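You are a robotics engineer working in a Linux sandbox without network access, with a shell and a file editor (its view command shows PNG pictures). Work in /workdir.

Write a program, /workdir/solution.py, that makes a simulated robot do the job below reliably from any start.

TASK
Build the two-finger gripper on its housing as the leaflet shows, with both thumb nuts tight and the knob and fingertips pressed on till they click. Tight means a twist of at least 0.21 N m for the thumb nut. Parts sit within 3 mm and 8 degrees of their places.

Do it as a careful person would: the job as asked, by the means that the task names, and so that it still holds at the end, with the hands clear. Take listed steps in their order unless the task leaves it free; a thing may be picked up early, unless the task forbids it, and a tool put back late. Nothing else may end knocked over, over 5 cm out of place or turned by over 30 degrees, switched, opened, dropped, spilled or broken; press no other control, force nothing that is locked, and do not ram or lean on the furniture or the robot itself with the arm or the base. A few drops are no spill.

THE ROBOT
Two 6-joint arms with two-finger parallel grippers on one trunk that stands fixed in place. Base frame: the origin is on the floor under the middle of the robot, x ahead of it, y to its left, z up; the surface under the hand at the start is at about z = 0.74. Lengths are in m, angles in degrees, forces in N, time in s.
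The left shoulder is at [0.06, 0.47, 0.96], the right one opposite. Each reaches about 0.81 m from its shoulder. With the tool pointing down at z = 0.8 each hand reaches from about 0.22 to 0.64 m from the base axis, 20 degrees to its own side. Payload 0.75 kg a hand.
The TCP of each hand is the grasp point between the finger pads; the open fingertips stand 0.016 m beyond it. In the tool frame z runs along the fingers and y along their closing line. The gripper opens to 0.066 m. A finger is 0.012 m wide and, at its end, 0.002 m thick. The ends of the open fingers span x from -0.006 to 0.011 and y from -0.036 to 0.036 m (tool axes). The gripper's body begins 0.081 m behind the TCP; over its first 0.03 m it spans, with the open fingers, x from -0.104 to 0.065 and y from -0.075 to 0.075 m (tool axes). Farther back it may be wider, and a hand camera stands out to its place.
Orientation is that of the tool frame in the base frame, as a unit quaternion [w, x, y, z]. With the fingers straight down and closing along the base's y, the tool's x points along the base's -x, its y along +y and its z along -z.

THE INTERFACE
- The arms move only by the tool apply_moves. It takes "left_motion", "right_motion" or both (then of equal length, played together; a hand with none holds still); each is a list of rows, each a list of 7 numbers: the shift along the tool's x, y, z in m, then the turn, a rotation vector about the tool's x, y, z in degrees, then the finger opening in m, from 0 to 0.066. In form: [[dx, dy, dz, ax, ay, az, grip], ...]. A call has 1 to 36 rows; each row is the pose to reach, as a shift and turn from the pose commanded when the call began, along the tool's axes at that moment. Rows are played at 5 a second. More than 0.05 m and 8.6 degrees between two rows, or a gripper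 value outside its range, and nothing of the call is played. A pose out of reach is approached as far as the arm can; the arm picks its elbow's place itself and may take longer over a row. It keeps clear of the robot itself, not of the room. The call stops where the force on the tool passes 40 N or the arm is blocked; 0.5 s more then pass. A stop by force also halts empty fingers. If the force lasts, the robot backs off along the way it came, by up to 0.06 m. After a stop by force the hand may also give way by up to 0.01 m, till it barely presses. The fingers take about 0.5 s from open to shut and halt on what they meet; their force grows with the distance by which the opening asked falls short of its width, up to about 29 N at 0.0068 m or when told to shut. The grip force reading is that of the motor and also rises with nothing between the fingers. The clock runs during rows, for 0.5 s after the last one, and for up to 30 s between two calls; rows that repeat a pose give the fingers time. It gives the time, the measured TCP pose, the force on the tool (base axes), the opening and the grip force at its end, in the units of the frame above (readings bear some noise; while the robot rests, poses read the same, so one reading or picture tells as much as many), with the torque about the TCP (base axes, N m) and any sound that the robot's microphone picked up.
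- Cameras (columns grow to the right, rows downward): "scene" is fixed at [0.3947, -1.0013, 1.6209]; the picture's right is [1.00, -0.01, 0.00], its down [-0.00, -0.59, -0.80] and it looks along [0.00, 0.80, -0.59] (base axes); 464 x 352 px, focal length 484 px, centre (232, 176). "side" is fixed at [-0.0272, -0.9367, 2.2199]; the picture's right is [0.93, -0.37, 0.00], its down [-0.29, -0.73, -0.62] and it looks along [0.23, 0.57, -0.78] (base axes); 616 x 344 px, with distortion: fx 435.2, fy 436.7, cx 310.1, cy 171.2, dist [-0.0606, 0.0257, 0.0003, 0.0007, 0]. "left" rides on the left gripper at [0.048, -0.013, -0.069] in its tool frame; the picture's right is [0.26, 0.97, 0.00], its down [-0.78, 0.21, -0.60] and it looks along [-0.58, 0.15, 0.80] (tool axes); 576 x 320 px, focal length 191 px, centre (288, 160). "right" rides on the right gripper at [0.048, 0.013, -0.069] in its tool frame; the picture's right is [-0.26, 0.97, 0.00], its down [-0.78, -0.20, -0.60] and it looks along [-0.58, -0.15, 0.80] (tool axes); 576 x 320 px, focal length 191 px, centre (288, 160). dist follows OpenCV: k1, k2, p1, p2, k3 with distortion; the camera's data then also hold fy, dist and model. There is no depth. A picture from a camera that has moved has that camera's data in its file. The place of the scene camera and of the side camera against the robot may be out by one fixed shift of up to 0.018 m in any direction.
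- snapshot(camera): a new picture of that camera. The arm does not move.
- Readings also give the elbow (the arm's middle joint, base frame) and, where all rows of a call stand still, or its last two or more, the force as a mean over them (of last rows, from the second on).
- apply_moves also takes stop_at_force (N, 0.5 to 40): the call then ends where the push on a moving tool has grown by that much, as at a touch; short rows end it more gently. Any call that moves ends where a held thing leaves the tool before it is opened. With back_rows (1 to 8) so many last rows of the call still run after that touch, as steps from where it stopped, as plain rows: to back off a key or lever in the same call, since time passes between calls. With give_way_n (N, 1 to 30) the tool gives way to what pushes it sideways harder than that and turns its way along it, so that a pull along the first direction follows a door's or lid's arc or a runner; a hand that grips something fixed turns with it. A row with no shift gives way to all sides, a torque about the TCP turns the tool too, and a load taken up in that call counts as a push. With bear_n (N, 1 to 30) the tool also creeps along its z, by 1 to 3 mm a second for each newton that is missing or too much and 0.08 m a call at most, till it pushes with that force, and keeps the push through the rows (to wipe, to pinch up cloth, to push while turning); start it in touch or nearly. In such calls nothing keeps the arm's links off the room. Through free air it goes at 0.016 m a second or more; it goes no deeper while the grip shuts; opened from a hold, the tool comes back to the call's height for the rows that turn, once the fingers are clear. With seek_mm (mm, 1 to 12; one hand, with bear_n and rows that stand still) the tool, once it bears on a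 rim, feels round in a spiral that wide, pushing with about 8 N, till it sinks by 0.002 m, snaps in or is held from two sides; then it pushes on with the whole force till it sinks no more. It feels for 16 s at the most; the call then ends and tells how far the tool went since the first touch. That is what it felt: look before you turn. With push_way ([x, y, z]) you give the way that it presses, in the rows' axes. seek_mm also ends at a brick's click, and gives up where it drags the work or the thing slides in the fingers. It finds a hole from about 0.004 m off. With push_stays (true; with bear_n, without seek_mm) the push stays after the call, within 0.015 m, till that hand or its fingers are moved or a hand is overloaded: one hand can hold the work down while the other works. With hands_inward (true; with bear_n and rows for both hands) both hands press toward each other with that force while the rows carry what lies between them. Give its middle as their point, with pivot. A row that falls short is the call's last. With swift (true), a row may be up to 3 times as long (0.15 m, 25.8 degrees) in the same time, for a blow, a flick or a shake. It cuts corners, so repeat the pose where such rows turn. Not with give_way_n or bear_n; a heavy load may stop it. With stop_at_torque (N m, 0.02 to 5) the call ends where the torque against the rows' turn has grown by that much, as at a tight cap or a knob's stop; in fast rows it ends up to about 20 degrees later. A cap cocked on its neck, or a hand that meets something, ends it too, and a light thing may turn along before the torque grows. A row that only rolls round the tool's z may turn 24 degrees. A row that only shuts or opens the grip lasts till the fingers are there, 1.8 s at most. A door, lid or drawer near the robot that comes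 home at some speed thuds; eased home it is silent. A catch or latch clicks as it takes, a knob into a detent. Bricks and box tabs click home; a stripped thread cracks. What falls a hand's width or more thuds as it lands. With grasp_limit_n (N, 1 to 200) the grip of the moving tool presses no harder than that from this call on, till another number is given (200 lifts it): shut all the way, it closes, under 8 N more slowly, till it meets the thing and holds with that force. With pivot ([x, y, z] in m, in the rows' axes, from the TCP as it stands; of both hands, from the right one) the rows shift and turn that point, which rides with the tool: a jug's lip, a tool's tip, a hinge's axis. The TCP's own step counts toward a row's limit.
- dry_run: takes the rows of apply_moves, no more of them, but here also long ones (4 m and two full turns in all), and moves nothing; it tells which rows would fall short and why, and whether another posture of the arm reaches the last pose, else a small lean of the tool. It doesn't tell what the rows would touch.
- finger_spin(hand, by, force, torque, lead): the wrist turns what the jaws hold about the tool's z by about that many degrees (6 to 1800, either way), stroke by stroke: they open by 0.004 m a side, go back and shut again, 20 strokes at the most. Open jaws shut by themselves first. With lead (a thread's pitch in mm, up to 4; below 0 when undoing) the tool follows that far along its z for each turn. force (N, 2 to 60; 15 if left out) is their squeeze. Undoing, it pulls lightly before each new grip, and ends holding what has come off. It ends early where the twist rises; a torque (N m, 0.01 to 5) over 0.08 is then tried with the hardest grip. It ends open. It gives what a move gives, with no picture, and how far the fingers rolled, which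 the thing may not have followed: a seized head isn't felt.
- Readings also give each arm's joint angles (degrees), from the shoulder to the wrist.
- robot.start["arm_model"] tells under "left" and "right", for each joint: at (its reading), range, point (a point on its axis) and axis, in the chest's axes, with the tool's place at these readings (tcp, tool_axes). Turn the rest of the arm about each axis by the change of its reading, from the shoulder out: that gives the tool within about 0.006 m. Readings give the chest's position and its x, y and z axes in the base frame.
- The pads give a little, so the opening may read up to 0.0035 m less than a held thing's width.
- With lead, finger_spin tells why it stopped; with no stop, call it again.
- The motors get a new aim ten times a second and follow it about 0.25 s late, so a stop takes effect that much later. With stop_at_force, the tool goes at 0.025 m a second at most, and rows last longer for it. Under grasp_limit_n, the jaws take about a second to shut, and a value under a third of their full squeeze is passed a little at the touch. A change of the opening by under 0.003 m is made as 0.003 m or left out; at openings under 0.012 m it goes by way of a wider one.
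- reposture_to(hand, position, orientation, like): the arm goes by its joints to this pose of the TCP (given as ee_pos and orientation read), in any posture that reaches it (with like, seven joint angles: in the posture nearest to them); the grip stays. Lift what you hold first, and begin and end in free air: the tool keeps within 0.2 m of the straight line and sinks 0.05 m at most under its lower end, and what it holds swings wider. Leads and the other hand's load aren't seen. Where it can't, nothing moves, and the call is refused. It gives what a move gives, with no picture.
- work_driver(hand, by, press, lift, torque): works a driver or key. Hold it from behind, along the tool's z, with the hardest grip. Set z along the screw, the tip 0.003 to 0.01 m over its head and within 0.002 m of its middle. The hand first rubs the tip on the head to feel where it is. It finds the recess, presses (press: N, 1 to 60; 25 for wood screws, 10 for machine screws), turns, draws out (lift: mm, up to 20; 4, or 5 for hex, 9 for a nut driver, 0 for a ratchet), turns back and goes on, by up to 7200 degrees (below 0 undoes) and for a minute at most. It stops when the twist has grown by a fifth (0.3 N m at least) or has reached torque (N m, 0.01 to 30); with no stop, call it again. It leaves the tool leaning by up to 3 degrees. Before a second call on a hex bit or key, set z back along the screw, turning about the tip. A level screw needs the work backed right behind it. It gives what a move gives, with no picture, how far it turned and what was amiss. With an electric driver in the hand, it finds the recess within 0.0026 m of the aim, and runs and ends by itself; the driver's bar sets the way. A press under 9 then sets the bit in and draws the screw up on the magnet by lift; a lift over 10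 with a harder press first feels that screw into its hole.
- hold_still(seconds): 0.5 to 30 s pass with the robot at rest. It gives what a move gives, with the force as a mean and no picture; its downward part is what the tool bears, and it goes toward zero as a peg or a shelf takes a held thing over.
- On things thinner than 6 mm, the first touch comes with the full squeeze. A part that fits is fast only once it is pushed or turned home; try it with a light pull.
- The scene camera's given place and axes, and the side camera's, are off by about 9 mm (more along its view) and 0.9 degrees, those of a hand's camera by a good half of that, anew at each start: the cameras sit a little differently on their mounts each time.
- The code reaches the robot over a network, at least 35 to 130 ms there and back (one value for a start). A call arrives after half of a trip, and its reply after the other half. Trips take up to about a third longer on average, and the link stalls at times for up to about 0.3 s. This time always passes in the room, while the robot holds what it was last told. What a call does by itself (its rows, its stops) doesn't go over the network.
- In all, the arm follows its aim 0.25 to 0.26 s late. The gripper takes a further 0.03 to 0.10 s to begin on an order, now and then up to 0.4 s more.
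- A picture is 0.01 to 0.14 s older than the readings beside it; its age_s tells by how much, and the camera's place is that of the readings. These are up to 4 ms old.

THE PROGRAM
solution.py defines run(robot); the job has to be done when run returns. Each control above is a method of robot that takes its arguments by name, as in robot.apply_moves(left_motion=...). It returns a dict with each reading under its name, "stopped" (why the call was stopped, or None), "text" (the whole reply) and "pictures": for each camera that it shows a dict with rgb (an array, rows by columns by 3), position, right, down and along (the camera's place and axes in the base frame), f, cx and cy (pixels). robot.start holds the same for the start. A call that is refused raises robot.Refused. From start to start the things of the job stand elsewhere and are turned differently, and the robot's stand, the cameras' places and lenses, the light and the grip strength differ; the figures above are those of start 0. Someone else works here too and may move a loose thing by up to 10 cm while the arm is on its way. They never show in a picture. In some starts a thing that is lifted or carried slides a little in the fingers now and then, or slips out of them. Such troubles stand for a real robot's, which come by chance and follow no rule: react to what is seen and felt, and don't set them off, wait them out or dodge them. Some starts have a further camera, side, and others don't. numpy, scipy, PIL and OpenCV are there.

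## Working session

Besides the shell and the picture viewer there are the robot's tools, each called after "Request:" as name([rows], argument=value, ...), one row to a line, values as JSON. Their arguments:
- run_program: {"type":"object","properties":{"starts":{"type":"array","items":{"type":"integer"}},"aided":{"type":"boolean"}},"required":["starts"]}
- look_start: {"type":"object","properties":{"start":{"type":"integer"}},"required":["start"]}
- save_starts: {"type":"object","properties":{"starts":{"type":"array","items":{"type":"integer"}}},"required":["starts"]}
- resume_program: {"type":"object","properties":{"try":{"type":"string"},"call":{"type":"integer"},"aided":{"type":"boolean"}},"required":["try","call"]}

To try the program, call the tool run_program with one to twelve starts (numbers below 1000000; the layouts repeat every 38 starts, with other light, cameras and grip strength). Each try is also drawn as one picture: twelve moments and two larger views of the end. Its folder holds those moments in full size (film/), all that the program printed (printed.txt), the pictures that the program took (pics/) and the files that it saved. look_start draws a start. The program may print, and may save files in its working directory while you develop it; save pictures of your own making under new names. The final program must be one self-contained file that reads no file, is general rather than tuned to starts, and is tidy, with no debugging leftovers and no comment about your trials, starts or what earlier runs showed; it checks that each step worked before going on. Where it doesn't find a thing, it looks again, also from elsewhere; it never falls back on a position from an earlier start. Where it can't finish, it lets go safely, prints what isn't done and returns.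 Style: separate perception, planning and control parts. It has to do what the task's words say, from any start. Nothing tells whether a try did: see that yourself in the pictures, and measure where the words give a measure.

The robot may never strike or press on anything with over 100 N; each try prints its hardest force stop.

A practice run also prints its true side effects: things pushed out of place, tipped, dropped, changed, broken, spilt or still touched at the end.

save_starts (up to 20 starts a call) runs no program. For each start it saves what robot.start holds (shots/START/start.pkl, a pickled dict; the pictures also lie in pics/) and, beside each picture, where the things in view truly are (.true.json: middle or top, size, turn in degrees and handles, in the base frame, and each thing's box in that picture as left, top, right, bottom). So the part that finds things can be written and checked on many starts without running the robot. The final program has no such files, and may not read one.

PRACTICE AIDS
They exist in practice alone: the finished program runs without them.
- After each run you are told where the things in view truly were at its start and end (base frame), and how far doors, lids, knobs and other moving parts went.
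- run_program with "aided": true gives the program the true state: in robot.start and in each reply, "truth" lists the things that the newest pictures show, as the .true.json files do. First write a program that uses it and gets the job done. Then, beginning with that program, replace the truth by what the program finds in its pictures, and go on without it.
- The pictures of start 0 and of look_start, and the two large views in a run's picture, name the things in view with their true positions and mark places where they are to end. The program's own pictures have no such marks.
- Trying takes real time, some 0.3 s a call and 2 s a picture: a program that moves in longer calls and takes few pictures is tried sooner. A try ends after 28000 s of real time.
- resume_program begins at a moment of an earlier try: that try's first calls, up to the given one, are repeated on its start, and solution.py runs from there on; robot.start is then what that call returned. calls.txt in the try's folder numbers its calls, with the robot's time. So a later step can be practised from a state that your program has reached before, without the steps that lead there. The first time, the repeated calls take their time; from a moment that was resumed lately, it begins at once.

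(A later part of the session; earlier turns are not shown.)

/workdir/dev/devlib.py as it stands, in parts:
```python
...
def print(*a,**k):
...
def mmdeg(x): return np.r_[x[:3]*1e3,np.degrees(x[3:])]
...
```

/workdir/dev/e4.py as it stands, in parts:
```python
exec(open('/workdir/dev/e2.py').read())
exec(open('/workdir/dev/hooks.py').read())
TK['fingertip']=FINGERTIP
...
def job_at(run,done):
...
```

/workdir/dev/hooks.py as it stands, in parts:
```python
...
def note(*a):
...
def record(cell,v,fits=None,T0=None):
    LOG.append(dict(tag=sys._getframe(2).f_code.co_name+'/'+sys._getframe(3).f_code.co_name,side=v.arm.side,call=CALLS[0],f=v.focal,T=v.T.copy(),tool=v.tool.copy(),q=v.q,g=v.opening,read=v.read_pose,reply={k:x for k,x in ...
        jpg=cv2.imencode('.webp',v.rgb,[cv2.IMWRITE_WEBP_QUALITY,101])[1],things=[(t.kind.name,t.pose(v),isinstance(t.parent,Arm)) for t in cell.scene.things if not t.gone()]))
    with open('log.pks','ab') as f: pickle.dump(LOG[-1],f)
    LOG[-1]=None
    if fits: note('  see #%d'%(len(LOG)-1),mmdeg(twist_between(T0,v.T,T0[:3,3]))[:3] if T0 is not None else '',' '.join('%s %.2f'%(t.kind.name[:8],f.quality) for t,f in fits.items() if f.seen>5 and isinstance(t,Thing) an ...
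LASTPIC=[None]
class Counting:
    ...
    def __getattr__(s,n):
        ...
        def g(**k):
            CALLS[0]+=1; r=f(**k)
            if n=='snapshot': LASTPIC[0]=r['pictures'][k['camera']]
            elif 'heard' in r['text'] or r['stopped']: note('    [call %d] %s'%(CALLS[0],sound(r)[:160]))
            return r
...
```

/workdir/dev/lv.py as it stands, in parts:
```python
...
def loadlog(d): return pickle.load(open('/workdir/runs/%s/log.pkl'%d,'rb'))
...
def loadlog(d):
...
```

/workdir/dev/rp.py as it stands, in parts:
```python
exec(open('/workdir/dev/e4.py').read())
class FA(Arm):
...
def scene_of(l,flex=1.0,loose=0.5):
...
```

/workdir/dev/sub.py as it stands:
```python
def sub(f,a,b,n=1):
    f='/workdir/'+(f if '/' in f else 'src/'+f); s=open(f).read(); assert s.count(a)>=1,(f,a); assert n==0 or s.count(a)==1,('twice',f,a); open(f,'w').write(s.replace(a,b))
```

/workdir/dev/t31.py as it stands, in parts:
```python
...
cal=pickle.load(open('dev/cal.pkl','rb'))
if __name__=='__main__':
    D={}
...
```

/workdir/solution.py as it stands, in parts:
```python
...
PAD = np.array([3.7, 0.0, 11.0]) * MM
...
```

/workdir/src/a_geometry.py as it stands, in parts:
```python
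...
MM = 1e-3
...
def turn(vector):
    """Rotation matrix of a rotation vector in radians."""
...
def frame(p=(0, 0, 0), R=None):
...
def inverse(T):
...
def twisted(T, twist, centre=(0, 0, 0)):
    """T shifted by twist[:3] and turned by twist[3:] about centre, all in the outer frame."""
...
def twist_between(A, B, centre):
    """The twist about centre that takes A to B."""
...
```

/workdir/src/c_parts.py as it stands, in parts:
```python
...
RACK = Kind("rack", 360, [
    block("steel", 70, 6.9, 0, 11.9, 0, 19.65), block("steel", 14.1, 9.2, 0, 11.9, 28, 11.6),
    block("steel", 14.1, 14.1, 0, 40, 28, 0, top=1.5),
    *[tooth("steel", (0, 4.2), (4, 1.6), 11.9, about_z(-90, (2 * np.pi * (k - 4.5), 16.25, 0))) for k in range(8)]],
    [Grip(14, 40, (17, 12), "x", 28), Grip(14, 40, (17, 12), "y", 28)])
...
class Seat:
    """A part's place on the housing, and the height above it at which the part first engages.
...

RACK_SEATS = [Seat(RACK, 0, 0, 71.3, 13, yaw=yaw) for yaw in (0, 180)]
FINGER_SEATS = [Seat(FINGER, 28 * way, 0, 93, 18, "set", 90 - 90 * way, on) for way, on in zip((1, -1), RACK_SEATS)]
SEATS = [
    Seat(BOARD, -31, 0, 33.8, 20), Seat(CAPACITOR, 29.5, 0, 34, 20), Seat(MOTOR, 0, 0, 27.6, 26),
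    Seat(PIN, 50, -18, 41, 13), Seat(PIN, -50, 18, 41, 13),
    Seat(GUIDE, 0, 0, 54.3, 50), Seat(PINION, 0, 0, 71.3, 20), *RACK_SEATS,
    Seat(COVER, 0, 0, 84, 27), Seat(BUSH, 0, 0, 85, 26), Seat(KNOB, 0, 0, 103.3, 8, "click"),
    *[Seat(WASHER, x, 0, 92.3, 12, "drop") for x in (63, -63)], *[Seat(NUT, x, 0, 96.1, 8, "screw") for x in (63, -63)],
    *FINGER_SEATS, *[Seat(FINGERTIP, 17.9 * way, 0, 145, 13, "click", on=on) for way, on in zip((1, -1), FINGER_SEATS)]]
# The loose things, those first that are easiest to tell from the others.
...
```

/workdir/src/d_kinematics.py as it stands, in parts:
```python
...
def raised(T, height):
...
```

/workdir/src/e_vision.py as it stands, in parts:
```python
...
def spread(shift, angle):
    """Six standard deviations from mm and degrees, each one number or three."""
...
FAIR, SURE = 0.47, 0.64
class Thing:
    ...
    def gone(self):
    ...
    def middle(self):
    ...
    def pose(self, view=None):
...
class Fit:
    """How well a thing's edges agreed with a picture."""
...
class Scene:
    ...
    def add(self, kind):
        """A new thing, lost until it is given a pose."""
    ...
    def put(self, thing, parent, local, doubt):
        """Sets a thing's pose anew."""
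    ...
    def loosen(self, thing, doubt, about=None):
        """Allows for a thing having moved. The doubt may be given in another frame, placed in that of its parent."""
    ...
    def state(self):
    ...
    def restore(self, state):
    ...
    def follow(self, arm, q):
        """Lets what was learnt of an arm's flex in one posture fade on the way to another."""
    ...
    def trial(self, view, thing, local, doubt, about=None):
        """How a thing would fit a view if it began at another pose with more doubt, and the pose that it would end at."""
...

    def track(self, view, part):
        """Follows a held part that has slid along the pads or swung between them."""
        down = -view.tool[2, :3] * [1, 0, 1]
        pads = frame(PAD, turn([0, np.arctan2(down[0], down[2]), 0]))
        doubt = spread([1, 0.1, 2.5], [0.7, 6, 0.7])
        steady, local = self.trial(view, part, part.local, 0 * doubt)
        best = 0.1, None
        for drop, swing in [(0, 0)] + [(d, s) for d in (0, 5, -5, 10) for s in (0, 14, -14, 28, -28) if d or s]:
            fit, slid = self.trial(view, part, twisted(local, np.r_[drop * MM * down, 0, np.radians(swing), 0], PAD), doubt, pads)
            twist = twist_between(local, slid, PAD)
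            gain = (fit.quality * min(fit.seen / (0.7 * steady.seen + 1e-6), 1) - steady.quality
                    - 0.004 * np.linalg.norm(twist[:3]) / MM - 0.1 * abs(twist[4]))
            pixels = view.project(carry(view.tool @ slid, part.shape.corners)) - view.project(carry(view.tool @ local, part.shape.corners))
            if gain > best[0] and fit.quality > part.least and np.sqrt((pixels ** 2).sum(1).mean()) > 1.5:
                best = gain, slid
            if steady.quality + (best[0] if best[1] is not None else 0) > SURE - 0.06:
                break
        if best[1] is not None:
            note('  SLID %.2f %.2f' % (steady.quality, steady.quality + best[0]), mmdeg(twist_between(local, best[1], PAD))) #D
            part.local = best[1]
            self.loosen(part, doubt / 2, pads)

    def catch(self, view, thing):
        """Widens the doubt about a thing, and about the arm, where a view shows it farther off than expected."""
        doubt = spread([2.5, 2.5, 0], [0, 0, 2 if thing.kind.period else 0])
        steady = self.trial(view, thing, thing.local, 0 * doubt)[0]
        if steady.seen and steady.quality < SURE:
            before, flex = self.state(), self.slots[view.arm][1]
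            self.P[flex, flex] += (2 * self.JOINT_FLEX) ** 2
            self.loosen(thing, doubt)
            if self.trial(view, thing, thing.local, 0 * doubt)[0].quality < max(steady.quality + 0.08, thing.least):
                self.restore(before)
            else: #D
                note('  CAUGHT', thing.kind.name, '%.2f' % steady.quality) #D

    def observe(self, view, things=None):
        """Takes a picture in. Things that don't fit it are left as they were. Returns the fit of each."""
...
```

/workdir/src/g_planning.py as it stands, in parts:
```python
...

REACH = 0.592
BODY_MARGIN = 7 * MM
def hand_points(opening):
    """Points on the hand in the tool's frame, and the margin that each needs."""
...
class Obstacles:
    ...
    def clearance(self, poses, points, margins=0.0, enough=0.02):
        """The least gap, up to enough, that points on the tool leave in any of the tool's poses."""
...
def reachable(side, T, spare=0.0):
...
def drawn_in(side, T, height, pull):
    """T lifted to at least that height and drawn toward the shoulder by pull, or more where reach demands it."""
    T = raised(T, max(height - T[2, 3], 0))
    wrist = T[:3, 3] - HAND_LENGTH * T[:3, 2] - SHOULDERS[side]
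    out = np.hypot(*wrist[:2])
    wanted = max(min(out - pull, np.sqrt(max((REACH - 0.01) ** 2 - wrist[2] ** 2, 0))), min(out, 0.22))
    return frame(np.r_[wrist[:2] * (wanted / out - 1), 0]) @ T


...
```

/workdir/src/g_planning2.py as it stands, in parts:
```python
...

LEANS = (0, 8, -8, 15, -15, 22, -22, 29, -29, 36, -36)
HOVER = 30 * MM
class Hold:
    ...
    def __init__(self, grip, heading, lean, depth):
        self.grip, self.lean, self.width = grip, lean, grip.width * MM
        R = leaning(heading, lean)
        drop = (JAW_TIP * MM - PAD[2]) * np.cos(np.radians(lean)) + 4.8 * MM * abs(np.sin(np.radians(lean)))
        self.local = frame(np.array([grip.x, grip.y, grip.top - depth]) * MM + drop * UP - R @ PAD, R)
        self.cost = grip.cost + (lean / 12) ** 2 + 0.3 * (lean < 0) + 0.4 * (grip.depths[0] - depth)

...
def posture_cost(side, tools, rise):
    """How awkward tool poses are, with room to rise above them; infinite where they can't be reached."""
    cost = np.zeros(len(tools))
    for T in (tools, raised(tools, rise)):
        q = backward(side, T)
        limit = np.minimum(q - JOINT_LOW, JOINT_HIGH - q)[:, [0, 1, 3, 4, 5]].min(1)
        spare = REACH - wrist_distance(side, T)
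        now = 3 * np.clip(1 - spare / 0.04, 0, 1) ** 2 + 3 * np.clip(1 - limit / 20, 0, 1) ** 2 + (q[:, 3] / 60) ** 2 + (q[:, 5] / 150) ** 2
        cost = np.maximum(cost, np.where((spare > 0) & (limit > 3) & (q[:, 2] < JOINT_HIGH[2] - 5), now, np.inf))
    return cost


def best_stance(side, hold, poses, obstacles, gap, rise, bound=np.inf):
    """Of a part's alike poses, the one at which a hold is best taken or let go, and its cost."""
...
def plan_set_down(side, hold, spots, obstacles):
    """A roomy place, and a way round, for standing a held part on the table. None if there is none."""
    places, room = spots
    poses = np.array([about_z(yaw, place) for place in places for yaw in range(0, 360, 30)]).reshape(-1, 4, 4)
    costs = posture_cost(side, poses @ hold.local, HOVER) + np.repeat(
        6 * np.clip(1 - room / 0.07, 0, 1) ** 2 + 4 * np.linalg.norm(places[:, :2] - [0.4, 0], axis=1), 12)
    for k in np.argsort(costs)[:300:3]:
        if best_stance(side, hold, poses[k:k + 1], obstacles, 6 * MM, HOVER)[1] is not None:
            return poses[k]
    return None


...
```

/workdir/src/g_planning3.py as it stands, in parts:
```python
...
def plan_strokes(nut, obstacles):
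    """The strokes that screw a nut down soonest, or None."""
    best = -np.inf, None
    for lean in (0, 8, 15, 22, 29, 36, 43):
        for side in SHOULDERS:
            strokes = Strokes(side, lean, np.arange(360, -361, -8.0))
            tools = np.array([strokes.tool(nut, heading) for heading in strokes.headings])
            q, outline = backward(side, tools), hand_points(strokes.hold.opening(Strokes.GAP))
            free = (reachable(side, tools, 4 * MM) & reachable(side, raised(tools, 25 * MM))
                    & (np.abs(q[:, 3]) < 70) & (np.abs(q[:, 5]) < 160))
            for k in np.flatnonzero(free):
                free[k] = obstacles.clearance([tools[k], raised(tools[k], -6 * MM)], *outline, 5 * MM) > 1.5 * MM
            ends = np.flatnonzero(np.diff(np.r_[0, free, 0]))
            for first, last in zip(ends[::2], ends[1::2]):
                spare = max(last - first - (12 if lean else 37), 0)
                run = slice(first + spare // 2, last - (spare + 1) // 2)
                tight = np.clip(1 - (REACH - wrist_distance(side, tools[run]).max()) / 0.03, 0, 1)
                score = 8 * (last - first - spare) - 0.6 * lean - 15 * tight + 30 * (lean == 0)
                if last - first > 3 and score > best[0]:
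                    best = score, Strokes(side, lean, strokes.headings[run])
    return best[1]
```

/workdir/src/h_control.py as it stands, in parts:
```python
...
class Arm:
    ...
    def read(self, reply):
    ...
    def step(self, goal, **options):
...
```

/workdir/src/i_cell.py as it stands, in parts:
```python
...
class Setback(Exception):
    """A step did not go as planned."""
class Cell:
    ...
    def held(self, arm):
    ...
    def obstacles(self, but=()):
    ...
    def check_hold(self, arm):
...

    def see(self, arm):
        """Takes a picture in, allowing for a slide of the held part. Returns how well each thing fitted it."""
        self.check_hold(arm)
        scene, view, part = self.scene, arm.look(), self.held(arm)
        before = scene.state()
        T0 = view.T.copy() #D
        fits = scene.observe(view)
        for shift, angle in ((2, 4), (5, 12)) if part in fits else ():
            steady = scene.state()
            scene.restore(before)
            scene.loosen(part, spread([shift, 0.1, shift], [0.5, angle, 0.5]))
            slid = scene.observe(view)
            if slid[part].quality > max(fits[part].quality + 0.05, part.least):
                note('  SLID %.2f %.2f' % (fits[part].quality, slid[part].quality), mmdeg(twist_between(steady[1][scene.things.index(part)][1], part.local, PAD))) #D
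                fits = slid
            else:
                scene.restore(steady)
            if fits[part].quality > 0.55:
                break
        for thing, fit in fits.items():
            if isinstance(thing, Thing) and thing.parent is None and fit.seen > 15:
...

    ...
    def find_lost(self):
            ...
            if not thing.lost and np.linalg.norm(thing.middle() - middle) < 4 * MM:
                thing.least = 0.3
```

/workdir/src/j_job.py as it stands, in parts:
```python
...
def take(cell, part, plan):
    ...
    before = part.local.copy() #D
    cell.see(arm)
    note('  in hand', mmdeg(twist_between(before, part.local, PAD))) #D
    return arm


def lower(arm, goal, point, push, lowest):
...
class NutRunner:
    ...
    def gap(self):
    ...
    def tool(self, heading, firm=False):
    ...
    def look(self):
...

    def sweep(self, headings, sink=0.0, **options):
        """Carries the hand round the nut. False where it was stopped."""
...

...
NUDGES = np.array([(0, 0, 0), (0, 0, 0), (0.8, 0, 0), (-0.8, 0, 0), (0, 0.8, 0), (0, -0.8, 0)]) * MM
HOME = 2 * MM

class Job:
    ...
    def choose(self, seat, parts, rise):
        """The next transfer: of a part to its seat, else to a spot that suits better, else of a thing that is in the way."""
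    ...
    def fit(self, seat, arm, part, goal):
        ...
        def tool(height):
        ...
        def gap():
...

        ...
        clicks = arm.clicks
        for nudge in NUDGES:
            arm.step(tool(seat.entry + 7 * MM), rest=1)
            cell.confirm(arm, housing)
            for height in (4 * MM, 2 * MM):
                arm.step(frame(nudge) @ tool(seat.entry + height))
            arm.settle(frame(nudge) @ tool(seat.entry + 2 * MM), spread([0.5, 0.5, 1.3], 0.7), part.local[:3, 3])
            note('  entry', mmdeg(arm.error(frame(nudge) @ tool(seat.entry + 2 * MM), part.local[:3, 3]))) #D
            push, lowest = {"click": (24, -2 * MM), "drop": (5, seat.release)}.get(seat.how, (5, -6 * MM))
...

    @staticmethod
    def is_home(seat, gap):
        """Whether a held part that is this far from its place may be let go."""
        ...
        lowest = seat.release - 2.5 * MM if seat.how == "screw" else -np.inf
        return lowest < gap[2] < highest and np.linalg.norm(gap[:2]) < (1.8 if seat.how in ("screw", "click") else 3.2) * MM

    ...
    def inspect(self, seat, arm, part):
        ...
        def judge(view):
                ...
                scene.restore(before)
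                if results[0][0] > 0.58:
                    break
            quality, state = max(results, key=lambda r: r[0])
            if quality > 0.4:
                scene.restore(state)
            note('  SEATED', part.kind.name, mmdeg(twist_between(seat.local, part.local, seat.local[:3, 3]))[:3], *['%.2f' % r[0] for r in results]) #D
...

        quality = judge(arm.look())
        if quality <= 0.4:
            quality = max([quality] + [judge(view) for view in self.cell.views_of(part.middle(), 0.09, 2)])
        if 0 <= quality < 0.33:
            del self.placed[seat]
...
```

```bash
cd /workdir; python3 - <<'E'
exec(open('dev/sub.py').read())
V='e_vision.py'
s=open('src/'+V).read(); a=s.index('    def track('); b=s.index('    def catch(')
s=s[:a]+'''    def track(self, view, part):
        """Follows a held part that has slid along the pads or swung between them."""
        down = -view.tool[2, :3] * [1, 0, 1]
        pads = frame(PAD, turn([0, np.arctan2(down[0], down[2]), 0]))
        sinking, swinging = spread([0, 0, 2.5], 0), spread([1, 0.1, 2.5], [0.7, 6, 0.7])
        steady, local = self.trial(view, part, part.local, sinking, pads)
        if steady.quality > part.least and abs((local - part.local)[:3, 3] @ down) > 1.2 * MM:
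            note('  SANK %.1f' % ((local - part.local)[:3, 3] @ down * 1e3)) #D
            self.loosen(part, sinking, pads)
        best = steady.quality + 0.1, None
        for drop, swing in [(d, s) for d in (0, 5, -5, 10) for s in (0, 14, -14, 28, -28)]:
            if best[0] > 0.78:
                break
            fit, slid = self.trial(view, part, twisted(local, np.r_[drop * MM * down, 0, np.radians(swing), 0], PAD), swinging, pads)
            twist = twist_between(local, slid, PAD)
            score = (fit.quality * min(fit.seen / (0.7 * steady.seen + 1e-6), 1)
                     - 0.004 * np.linalg.norm(twist[:3]) / MM - 0.15 * abs(twist[4]))
            if score > best[0] and fit.quality > part.least:
                best = score, slid
        if best[1] is not None:
            note('  SLID %.2f %.2f' % (steady.quality, best[0]), mmdeg(twist_between(part.local, best[1], PAD))) #D
            part.local = best[1]
            self.loosen(part, swinging / 2, pads)

'''+s[b:]
open('src/'+V,'w').write(s)
E
cat > dev/t_slide.py <<'E'
exec(open('/workdir/dev/rp.py').read())
from collections import defaultdict
rng=np.random.default_rng(0); R=defaultdict(list); N=[]; note=lambda *a:N.append(a[0])
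for s in range(6):
    L=loadlog('026_start%d'%s); ref=None
    for i,l in enumerate(L):
        h=[(k,T) for k,T,h in l['things'] if h]
        if not h: ref=None; continue
        if not l['tag'].startswith(('take','confirm/fit')) or s==5 and i>107: continue
        if ref is None: ref=inverse(l['tool'])@h[0][1]; n=0
        n+=1
        if n>2: continue
        sc,v=scene_of(l); t=[t for t in sc.things if isinstance(t.parent,Arm)][0]; t.local=ref; st=sc.state(); down=-v.tool[2,:3]*[1,0,1]
        row=[]
        for d,sw in ((0,0),(rng.uniform(1.5,4),0),(rng.uniform(-2,6),rng.uniform(5,20)*rng.choice([-1,1]))):
            sc.restore(st); t.local=twisted(ref,np.r_[-d*MM*down,0,np.radians(sw),0],PAD); N.clear(); t0=time.time(); sc.track(v,t); q=sc.observe(v,[t])[t].quality
            if N and not d: print(s,i,t.kind.name,N)
            e=twist_between(ref,t.local,ref[:3,3]); row+=[bool(N),q,np.linalg.norm(e[:3]-down*(e[:3]@down))*1e3,abs(e[:3]@down)*1e3,time.time()-t0]
        R[t.kind.name].append(row)
for k,r in R.items():
    r=np.array(r); print('%-13s %2d'%(k,len(r)),' | '.join('n%2d q%.2f lat %.1f %.1f z %.1f %.1f t%.1f'%(r[:,j].sum(),r[:,j+1].min(),np.median(r[:,j+2]),r[:,j+2].max(),np.median(r[:,j+3]),r[:,j+3].max(),r[:,j+4].mean()) for j in (0,5,10)))
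E
time python3 dev/t_slide.py
```

```text
0 45 capacitor ['  SANK -1.3']
3 29 driver board ['  SANK -1.3']
5 28 driver board ['  SANK 1.7']
5 40 capacitor ['  SANK 1.4']
driver board  12 n 2 q0.64 lat 0.1 0.2 z 0.0 1.7 t0.1 | n10 q0.64 lat 0.1 0.2 z 0.3 2.5 t0.1 | n11 q0.65 lat 0.4 6.4 z 0.9 10.8 t0.5
capacitor     13 n 2 q0.67 lat 0.1 0.2 z 0.0 1.4 t0.1 | n11 q0.69 lat 0.1 2.2 z 0.4 1.9 t0.1 | n12 q0.63 lat 0.9 4.0 z 1.4 4.8 t0.4
motor         12 n 0 q0.66 lat 0.1 0.2 z 0.1 0.2 t0.2 | n12 q0.66 lat 0.1 0.2 z 0.2 0.6 t0.2 | n12 q0.59 lat 0.3 2.5 z 0.4 0.6 t0.6
dowel pin     25 n 0 q0.68 lat 0.1 0.1 z 0.0 0.2 t0.0 | n25 q0.68 lat 0.0 0.1 z 0.3 1.7 t0.1 | n23 q0.61 lat 0.4 7.3 z 0.4 5.7 t0.4
rack guide    12 n 0 q0.67 lat 0.0 0.2 z 0.0 0.1 t0.3 | n12 q0.67 lat 0.0 0.2 z 0.1 0.3 t0.3 | n12 q0.67 lat 0.1 0.3 z 0.1 0.4 t0.9
pinion        13 n 0 q0.62 lat 0.0 0.2 z 0.0 0.1 t0.3 | n13 q0.63 lat 0.0 0.1 z 0.1 0.4 t0.3 | n13 q0.56 lat 0.3 3.6 z 0.6 1.2 t0.8
rack          24 n 0 q0.46 lat 0.1 0.2 z 0.0 0.1 t0.7 | n23 q0.43 lat 0.1 0.2 z 0.3 3.1 t0.7 | n22 q0.37 lat 0.4 8.3 z 0.4 11.5 t0.8
cover          6 n 0 q0.70 lat 0.1 0.2 z 0.1 0.1 t0.1 | n 6 q0.70 lat 0.1 0.2 z 0.1 0.2 t0.1 | n 6 q0.70 lat 0.2 0.4 z 0.1 0.4 t0.9
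guide bush     7 n 0 q0.65 lat 0.0 0.1 z 0.0 0.1 t0.2 | n 7 q0.65 lat 0.0 0.1 z 0.2 0.3 t0.2 | n 7 q0.65 lat 0.3 1.7 z 0.3 0.6 t0.6
knob           6 n 0 q0.74 lat 0.0 0.1 z 0.0 0.1 t0.1 | n 6 q0.74 lat 0.0 0.1 z 0.1 0.3 t0.1 | n 5 q0.66 lat 1.8 3.2 z 1.1 2.3 t0.5
washer         8 n 0 q0.62 lat 0.0 0.2 z 0.0 0.1 t0.2 | n 8 q0.62 lat 0.1 0.1 z 0.2 0.8 t0.2 | n 7 q0.59 lat 0.9 1.3 z 0.8 2.1 t0.6
thumb nut      8 n 0 q0.59 lat 0.1 0.2 z 0.1 0.2 t0.3 | n 8 q0.59 lat 0.1 0.2 z 0.5 0.6 t0.3 | n 6 q0.44 lat 1.3 5.5 z 0.8 1.7 t0.7
finger         8 n 0 q0.56 lat 0.1 0.3 z 0.0 0.1 t0.2 | n 8 q0.56 lat 0.0 0.3 z 0.3 1.5 t0.2 | n 8 q0.61 lat 0.3 2.5 z 0.5 2.1 t0.7
fingertip      4 n 0 q0.73 lat 0.0 0.1 z 0.1 0.1 t0.0 | n 4 q0.73 lat 0.0 0.0 z 0.1 0.3 t0.0 | n 3 q0.64 lat 1.7 3.3 z 0.7 1.8 t0.4
real	3m0.511s
user	2m58.950s
sys	0m0.133s
```

```bash
cd /workdir; python3 - <<'E'
exec(open('dev/sub.py').read())
s=open('src/i_cell.py').read(); a=s.index('    def see('); b=s.index('    def sweep(')
s=s[:a]+'''    def see(self, arm, thing=None):
        """Takes a picture in, with an eye to the held part and to one more thing. Returns how well each thing fitted it."""
        self.check_hold(arm)
        scene, view, part = self.scene, arm.look(), self.held(arm)
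        T0 = view.T.copy() #D
        scene.follow(arm, view.q)
        if part:
            scene.track(view, part)
        if thing:
            scene.catch(view, thing)
        fits = scene.observe(view)
        for seen, fit in fits.items():
            if isinstance(seen, Thing) and seen.parent is None and fit.seen > 15:
                (self.doubted.add if fit.quality < seen.least - 0.2 else self.doubted.discard)(seen)
        record(self, view, fits, T0) #D
        return fits

    def confirm(self, arm, thing):
        """Looks at a thing and makes sure that it, and what stands near it, is where it was."""
        fits = self.see(arm, thing if thing.parent is None else thing.parent)
        fit = fits.get(thing, Fit())
        if fit.seen > 5 and fit.quality < thing.least:
            self.doubted.add(thing)
            raise Setback(f"the {thing.kind.name} is not where it was")
        if not self.held(arm) and any(np.linalg.norm(t.middle() - thing.middle()) < 0.12 for t in self.doubted):
            raise Setback(f"something beside the {thing.kind.name} is not where it was")
        return fits

'''+s[b:]
s=s.replace("thing.least = 0.3\n","thing.least = max(thing.least - 0.12, 0.15)\n")
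open('src/i_cell.py','w').write(s)
J='j_job.py'
sub(J,'''                if results[0][0] > 0.58:''','''                if results[0][0] > SURE:''')
sub(J,'''            if quality > 0.4:
                scene.restore(state)''','''            if quality > FAIR:
                scene.restore(state)''')
sub(J,'if quality <= 0.4:','if quality < FAIR + 0.05:')
sub(J,'if 0 <= quality < 0.33:','if 0 <= quality < FAIR - 0.04:')
sub(J,'HOME = 2 * MM','HOME = 3.5 * MM')
sub(J,'''            cell.see(arm)
            note('  DOWN', mmdeg(gap())) #D
            if arm.clicks > clicks and seat.how == "click" or self.is_home(seat, gap()):
                break
''','''            seen = cell.see(arm).get(part, Fit())
            note('  DOWN', mmdeg(gap())) #D
            if arm.clicks > clicks and seat.how == "click" or self.is_home(seat, gap()) and not 0 < seen.quality < FAIR - 0.1:
                break
''')
sub(J,'''        for nudge in NUDGES:
            arm.step(tool(seat.entry + 7 * MM), rest=1)
            cell.confirm(arm, housing)
''','''        for nudge in NUDGES:
            arm.step(tool(seat.entry + 7 * MM), rest=1)
            seen = cell.confirm(arm, housing).get(part, Fit())
            if 0 < seen.quality < FAIR - 0.1 or not self.has_room(arm, tool(seat.release)):
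                self.failed.append(self.plan)
                raise Setback(f"the {part.kind.name} has shifted too far in the fingers")
''')
sub(J,'''    @staticmethod
    def is_home(seat, gap):''','''    def has_room(self, arm, tool):
        return reachable(arm.side, tool, -2 * MM) and self.cell.obstacles().clearance(tool, *hand_points(arm.opening + 2 * MM)) > -2 * MM

    @staticmethod
    def is_home(seat, gap):''')
sub(J,'''        return lowest < gap[2] < highest and np.linalg.norm(gap[:2]) < (1.8 if seat.how in ("screw", "click") else 3.2) * MM''',
'''        return (lowest < gap[2] < highest and np.linalg.norm(gap[3:5]) < np.radians(8)
                and np.linalg.norm(gap[:2]) < (1.8 if seat.how in ("screw", "click") else 3.2) * MM)''')
P='c_parts.py'
sub(P,'Seat(RACK, 0, 0, 71.3, 13, yaw=yaw)','Seat(RACK, 0, 0, 71.3, 13, "set", yaw)')
sub(P,'28 * way, 0, 93, 18,','28 * way, 0, 93.8, 17.5,')
sub(P,'17.9 * way, 0, 145, 13,','17.9 * way, 0, 144.5, 14,')
sub('g_planning.py','REACH = 0.592','REACH = 0.601')
sub('g_planning.py','(REACH - 0.01) ** 2','(REACH - 0.008) ** 2')
G='g_planning2.py'
sub(G,'now = 3 * np.clip(1 - spare / 0.04, 0, 1) ** 2','now = 6 * np.clip(1 - spare / 0.05, 0, 1) ** 3')
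sub(G,'36, -36)','36, -36, 43, -43)')
sub(G,'0.3 * (lean < 0)','max(-lean, 0) / 10')
sub(G,'best_stance(side, hold, poses[k:k + 1], obstacles, 6 * MM, HOVER)[1]','best_stance(side, hold, raised(poses[k:k + 1], 8 * MM), obstacles, 6 * MM, HOVER)[1]')
sub('g_planning3.py','reachable(side, tools, 4 * MM)','reachable(side, tools, 11 * MM)')
sub('g_planning3.py','.max()) / 0.03, 0, 1)','.max()) / 0.04, 0, 1)')
H='dev/hooks.py'
sub(H,"if n=='snapshot': LASTPIC[0]=r['pictures'][k['camera']]","if n=='snapshot': LASTPIC[0]=dict(r['pictures'][k['camera']],truth=r.get('truth'))")
sub(H,"f.quality<.45 or","f.quality<.45 and (t.parent is None or t.kind is RACK) or")
E
cat > dev/t_plan.py <<'E'
exec(open('/workdir/dev/e4.py').read())
note=lambda *a:None
def simulate(job):
    c=job.cell; sc=c.scene; out=[]
    for seat in SEATS:
        for _ in range(4):
            parts=[t for t in sc.things if t.kind is seat.kind and not t.gone() and t not in job.placed.values()]
            if not parts: out.append('NOPART '+seat.kind.name); break
            try: part,plan,direct=job.choose(seat,parts,seat.entry+16*MM)
            except Setback as e:
                out.append('DEAD:'+seat.kind.name); part=parts[0]; direct=True; plan=None
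            if plan and (not direct or plan.cost>9): out.append('%s%s %s%d c%.0f'%('' if direct else 'mv ',part.kind.name[-6:],plan.side[0],plan.hold.lean,plan.cost))
            if direct:
                sc.put(part,job.housing,seat.local,spread(0,0)); job.placed[seat]=part
                if seat.how=='screw':
                    st=plan_strokes(job.housing.pose()@frame(raised(seat.local,seat.release)[:3,3]),c.obstacles([part]))
                    out.append('NOSTROKES' if st is None else 'nut %s%d:%d'%(st.side[0],st.lean,np.ptp(st.headings)))
                break
            sc.put(part,None,plan.goal,spread(0,0))
    return out
if __name__=='__main__':
  for r in sys.argv[1:]:
    t0=time.time(); o=simulate(job_at(r,0)); print(r,'%.0fs'%(time.time()-t0),'; '.join(o),flush=True)
E
python3 dev/t_plan.py 026_start{0,1,2} > /tmp/a & python3 dev/t_plan.py 026_start{3,4,5} > /tmp/b; wait; cat /tmp/a /tmp/b
```

```text
Traceback (most recent call last):
  File "/workdir/dev/t_plan.py", line 23, in <module>
    t0=time.time(); o=simulate(job_at(r,0)); print(r,'%.0fs'%(time.time()-t0),'; '.join(o),flush=True)
                                             ~~~~~^^^^^^^^^^^^^^^^^^^^^^^^^^^^^^^^^^^^^^^^^^^^^^^^^^^^
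  File "/workdir/dev/devlib.py", line 7, in print
    builtins.print(*a,**k,file=_f,flush=True)
    ~~~~~~~~~~~~~~^^^^^^^^^^^^^^^^^^^^^^^^^^^
TypeError: print() got multiple values for keyword argument 'flush'
Traceback (most recent call last):
  File "/workdir/dev/t_plan.py", line 23, in <module>
    t0=time.time(); o=simulate(job_at(r,0)); print(r,'%.0fs'%(time.time()-t0),'; '.join(o),flush=True)
                                             ~~~~~^^^^^^^^^^^^^^^^^^^^^^^^^^^^^^^^^^^^^^^^^^^^^^^^^^^^
  File "/workdir/dev/devlib.py", line 7, in print
    builtins.print(*a,**k,file=_f,flush=True)
    ~~~~~~~~~~~~~~^^^^^^^^^^^^^^^^^^^^^^^^^^^
TypeError: print() got multiple values for keyword argument 'flush'
```

```bash
cd /workdir && ls && ls src dev && wc -l src/* && cat dev/mk.sh && cat dev/t_plan.py
```

```text
dev
pics
runs
shots
solution.py
src
start0
v
dev:
S15.pkl
S15b.pkl
S15c.pkl
ba.py
ba1.pkl
base.py
cal.pkl
col.pkl
crop.py
devlib.py
e2.py
e3.py
e4.py
env.py
hooks.py
j1.py
jawfit.py
kinds.py
lg.sh
lint.py
look.py
lv.py
mk.sh
models.py
mont.py
params.json
pv.py
pv2.py
r1.py
r2.py
r3.py
r4.py
rec.py
rp.py
s1.py
sub.py
sum.py
t1.py
t10.py
t11.py
t12.py
t13.py
t14.py
t15.py
t16.py
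t17.py
t18.py
t19.py
t2.py
t20.py
t21.py
t22.py
t3.py
t30.py
t31.py
t32.py
t33.py
t34.py
t35.py
t36.py
t4.py
t5.py
t6.py
t7.py
t8.py
t9.py
t_plan.py
t_slide.py
truthlib.py
v0.py
x0.py
x1.py

src:
a_geometry.py
b_shapes.py
c_hand.py
c_parts.py
d_kinematics.py
e_vision.py
f_finding.py
g_planning.py
g_planning2.py
g_planning3.py
h_control.py
i_cell.py
j_job.py
    75 src/a_geometry.py
   154 src/b_shapes.py
    47 src/c_hand.py
   104 src/c_parts.py
    77 src/d_kinematics.py
   420 src/e_vision.py
   261 src/f_finding.py
    94 src/g_planning.py
   172 src/g_planning2.py
    76 src/g_planning3.py
   202 src/h_control.py
   190 src/i_cell.py
   489 src/j_job.py
  2361 total
#!/bin/bash
# usage: mk.sh ["extra python"] -> solution.py (dev build);  mk.sh final -> clean build
cd /workdir
if [ "$1" = final ]; then cat src/[a-z]*.py | grep -v '#D$' > solution.py
else (cat src/[a-z]*.py; grep -v -E '^(_f=None|def print|    global _f|    if _f is None|    builtins.print)' dev/devlib.py; cat dev/hooks.py; echo "$1") > solution.py; fi
python3 -c "compile(open('solution.py').read(),'s','exec')"
exec(open('/workdir/dev/e4.py').read())
note=lambda *a:None
def simulate(job):
    c=job.cell; sc=c.scene; out=[]
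    for seat in SEATS:
        for _ in range(4):
            parts=[t for t in sc.things if t.kind is seat.kind and not t.gone() and t not in job.placed.values()]
            if not parts: out.append('NOPART '+seat.kind.name); break
            try: part,plan,direct=job.choose(seat,parts,seat.entry+16*MM)
            except Setback as e:
                out.append('DEAD:'+seat.kind.name); part=parts[0]; direct=True; plan=None
            if plan and (not direct or plan.cost>9): out.append('%s%s %s%d c%.0f'%('' if direct else 'mv ',part.kind.name[-6:],plan.side[0],plan.hold.lean,plan.cost))
            if direct:
                sc.put(part,job.housing,seat.local,spread(0,0)); job.placed[seat]=part
                if seat.how=='screw':
                    st=plan_strokes(job.housing.pose()@frame(raised(seat.local,seat.release)[:3,3]),c.obstacles([part]))
                    out.append('NOSTROKES' if st is None else 'nut %s%d:%d'%(st.side[0],st.lean,np.ptp(st.headings)))
                break
            sc.put(part,None,plan.goal,spread(0,0))
    return out
if __name__=='__main__':
  for r in sys.argv[1:]:
    t0=time.time(); o=simulate(job_at(r,0)); print(r,'%.0fs'%(time.time()-t0),'; '.join(o),flush=True)
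```

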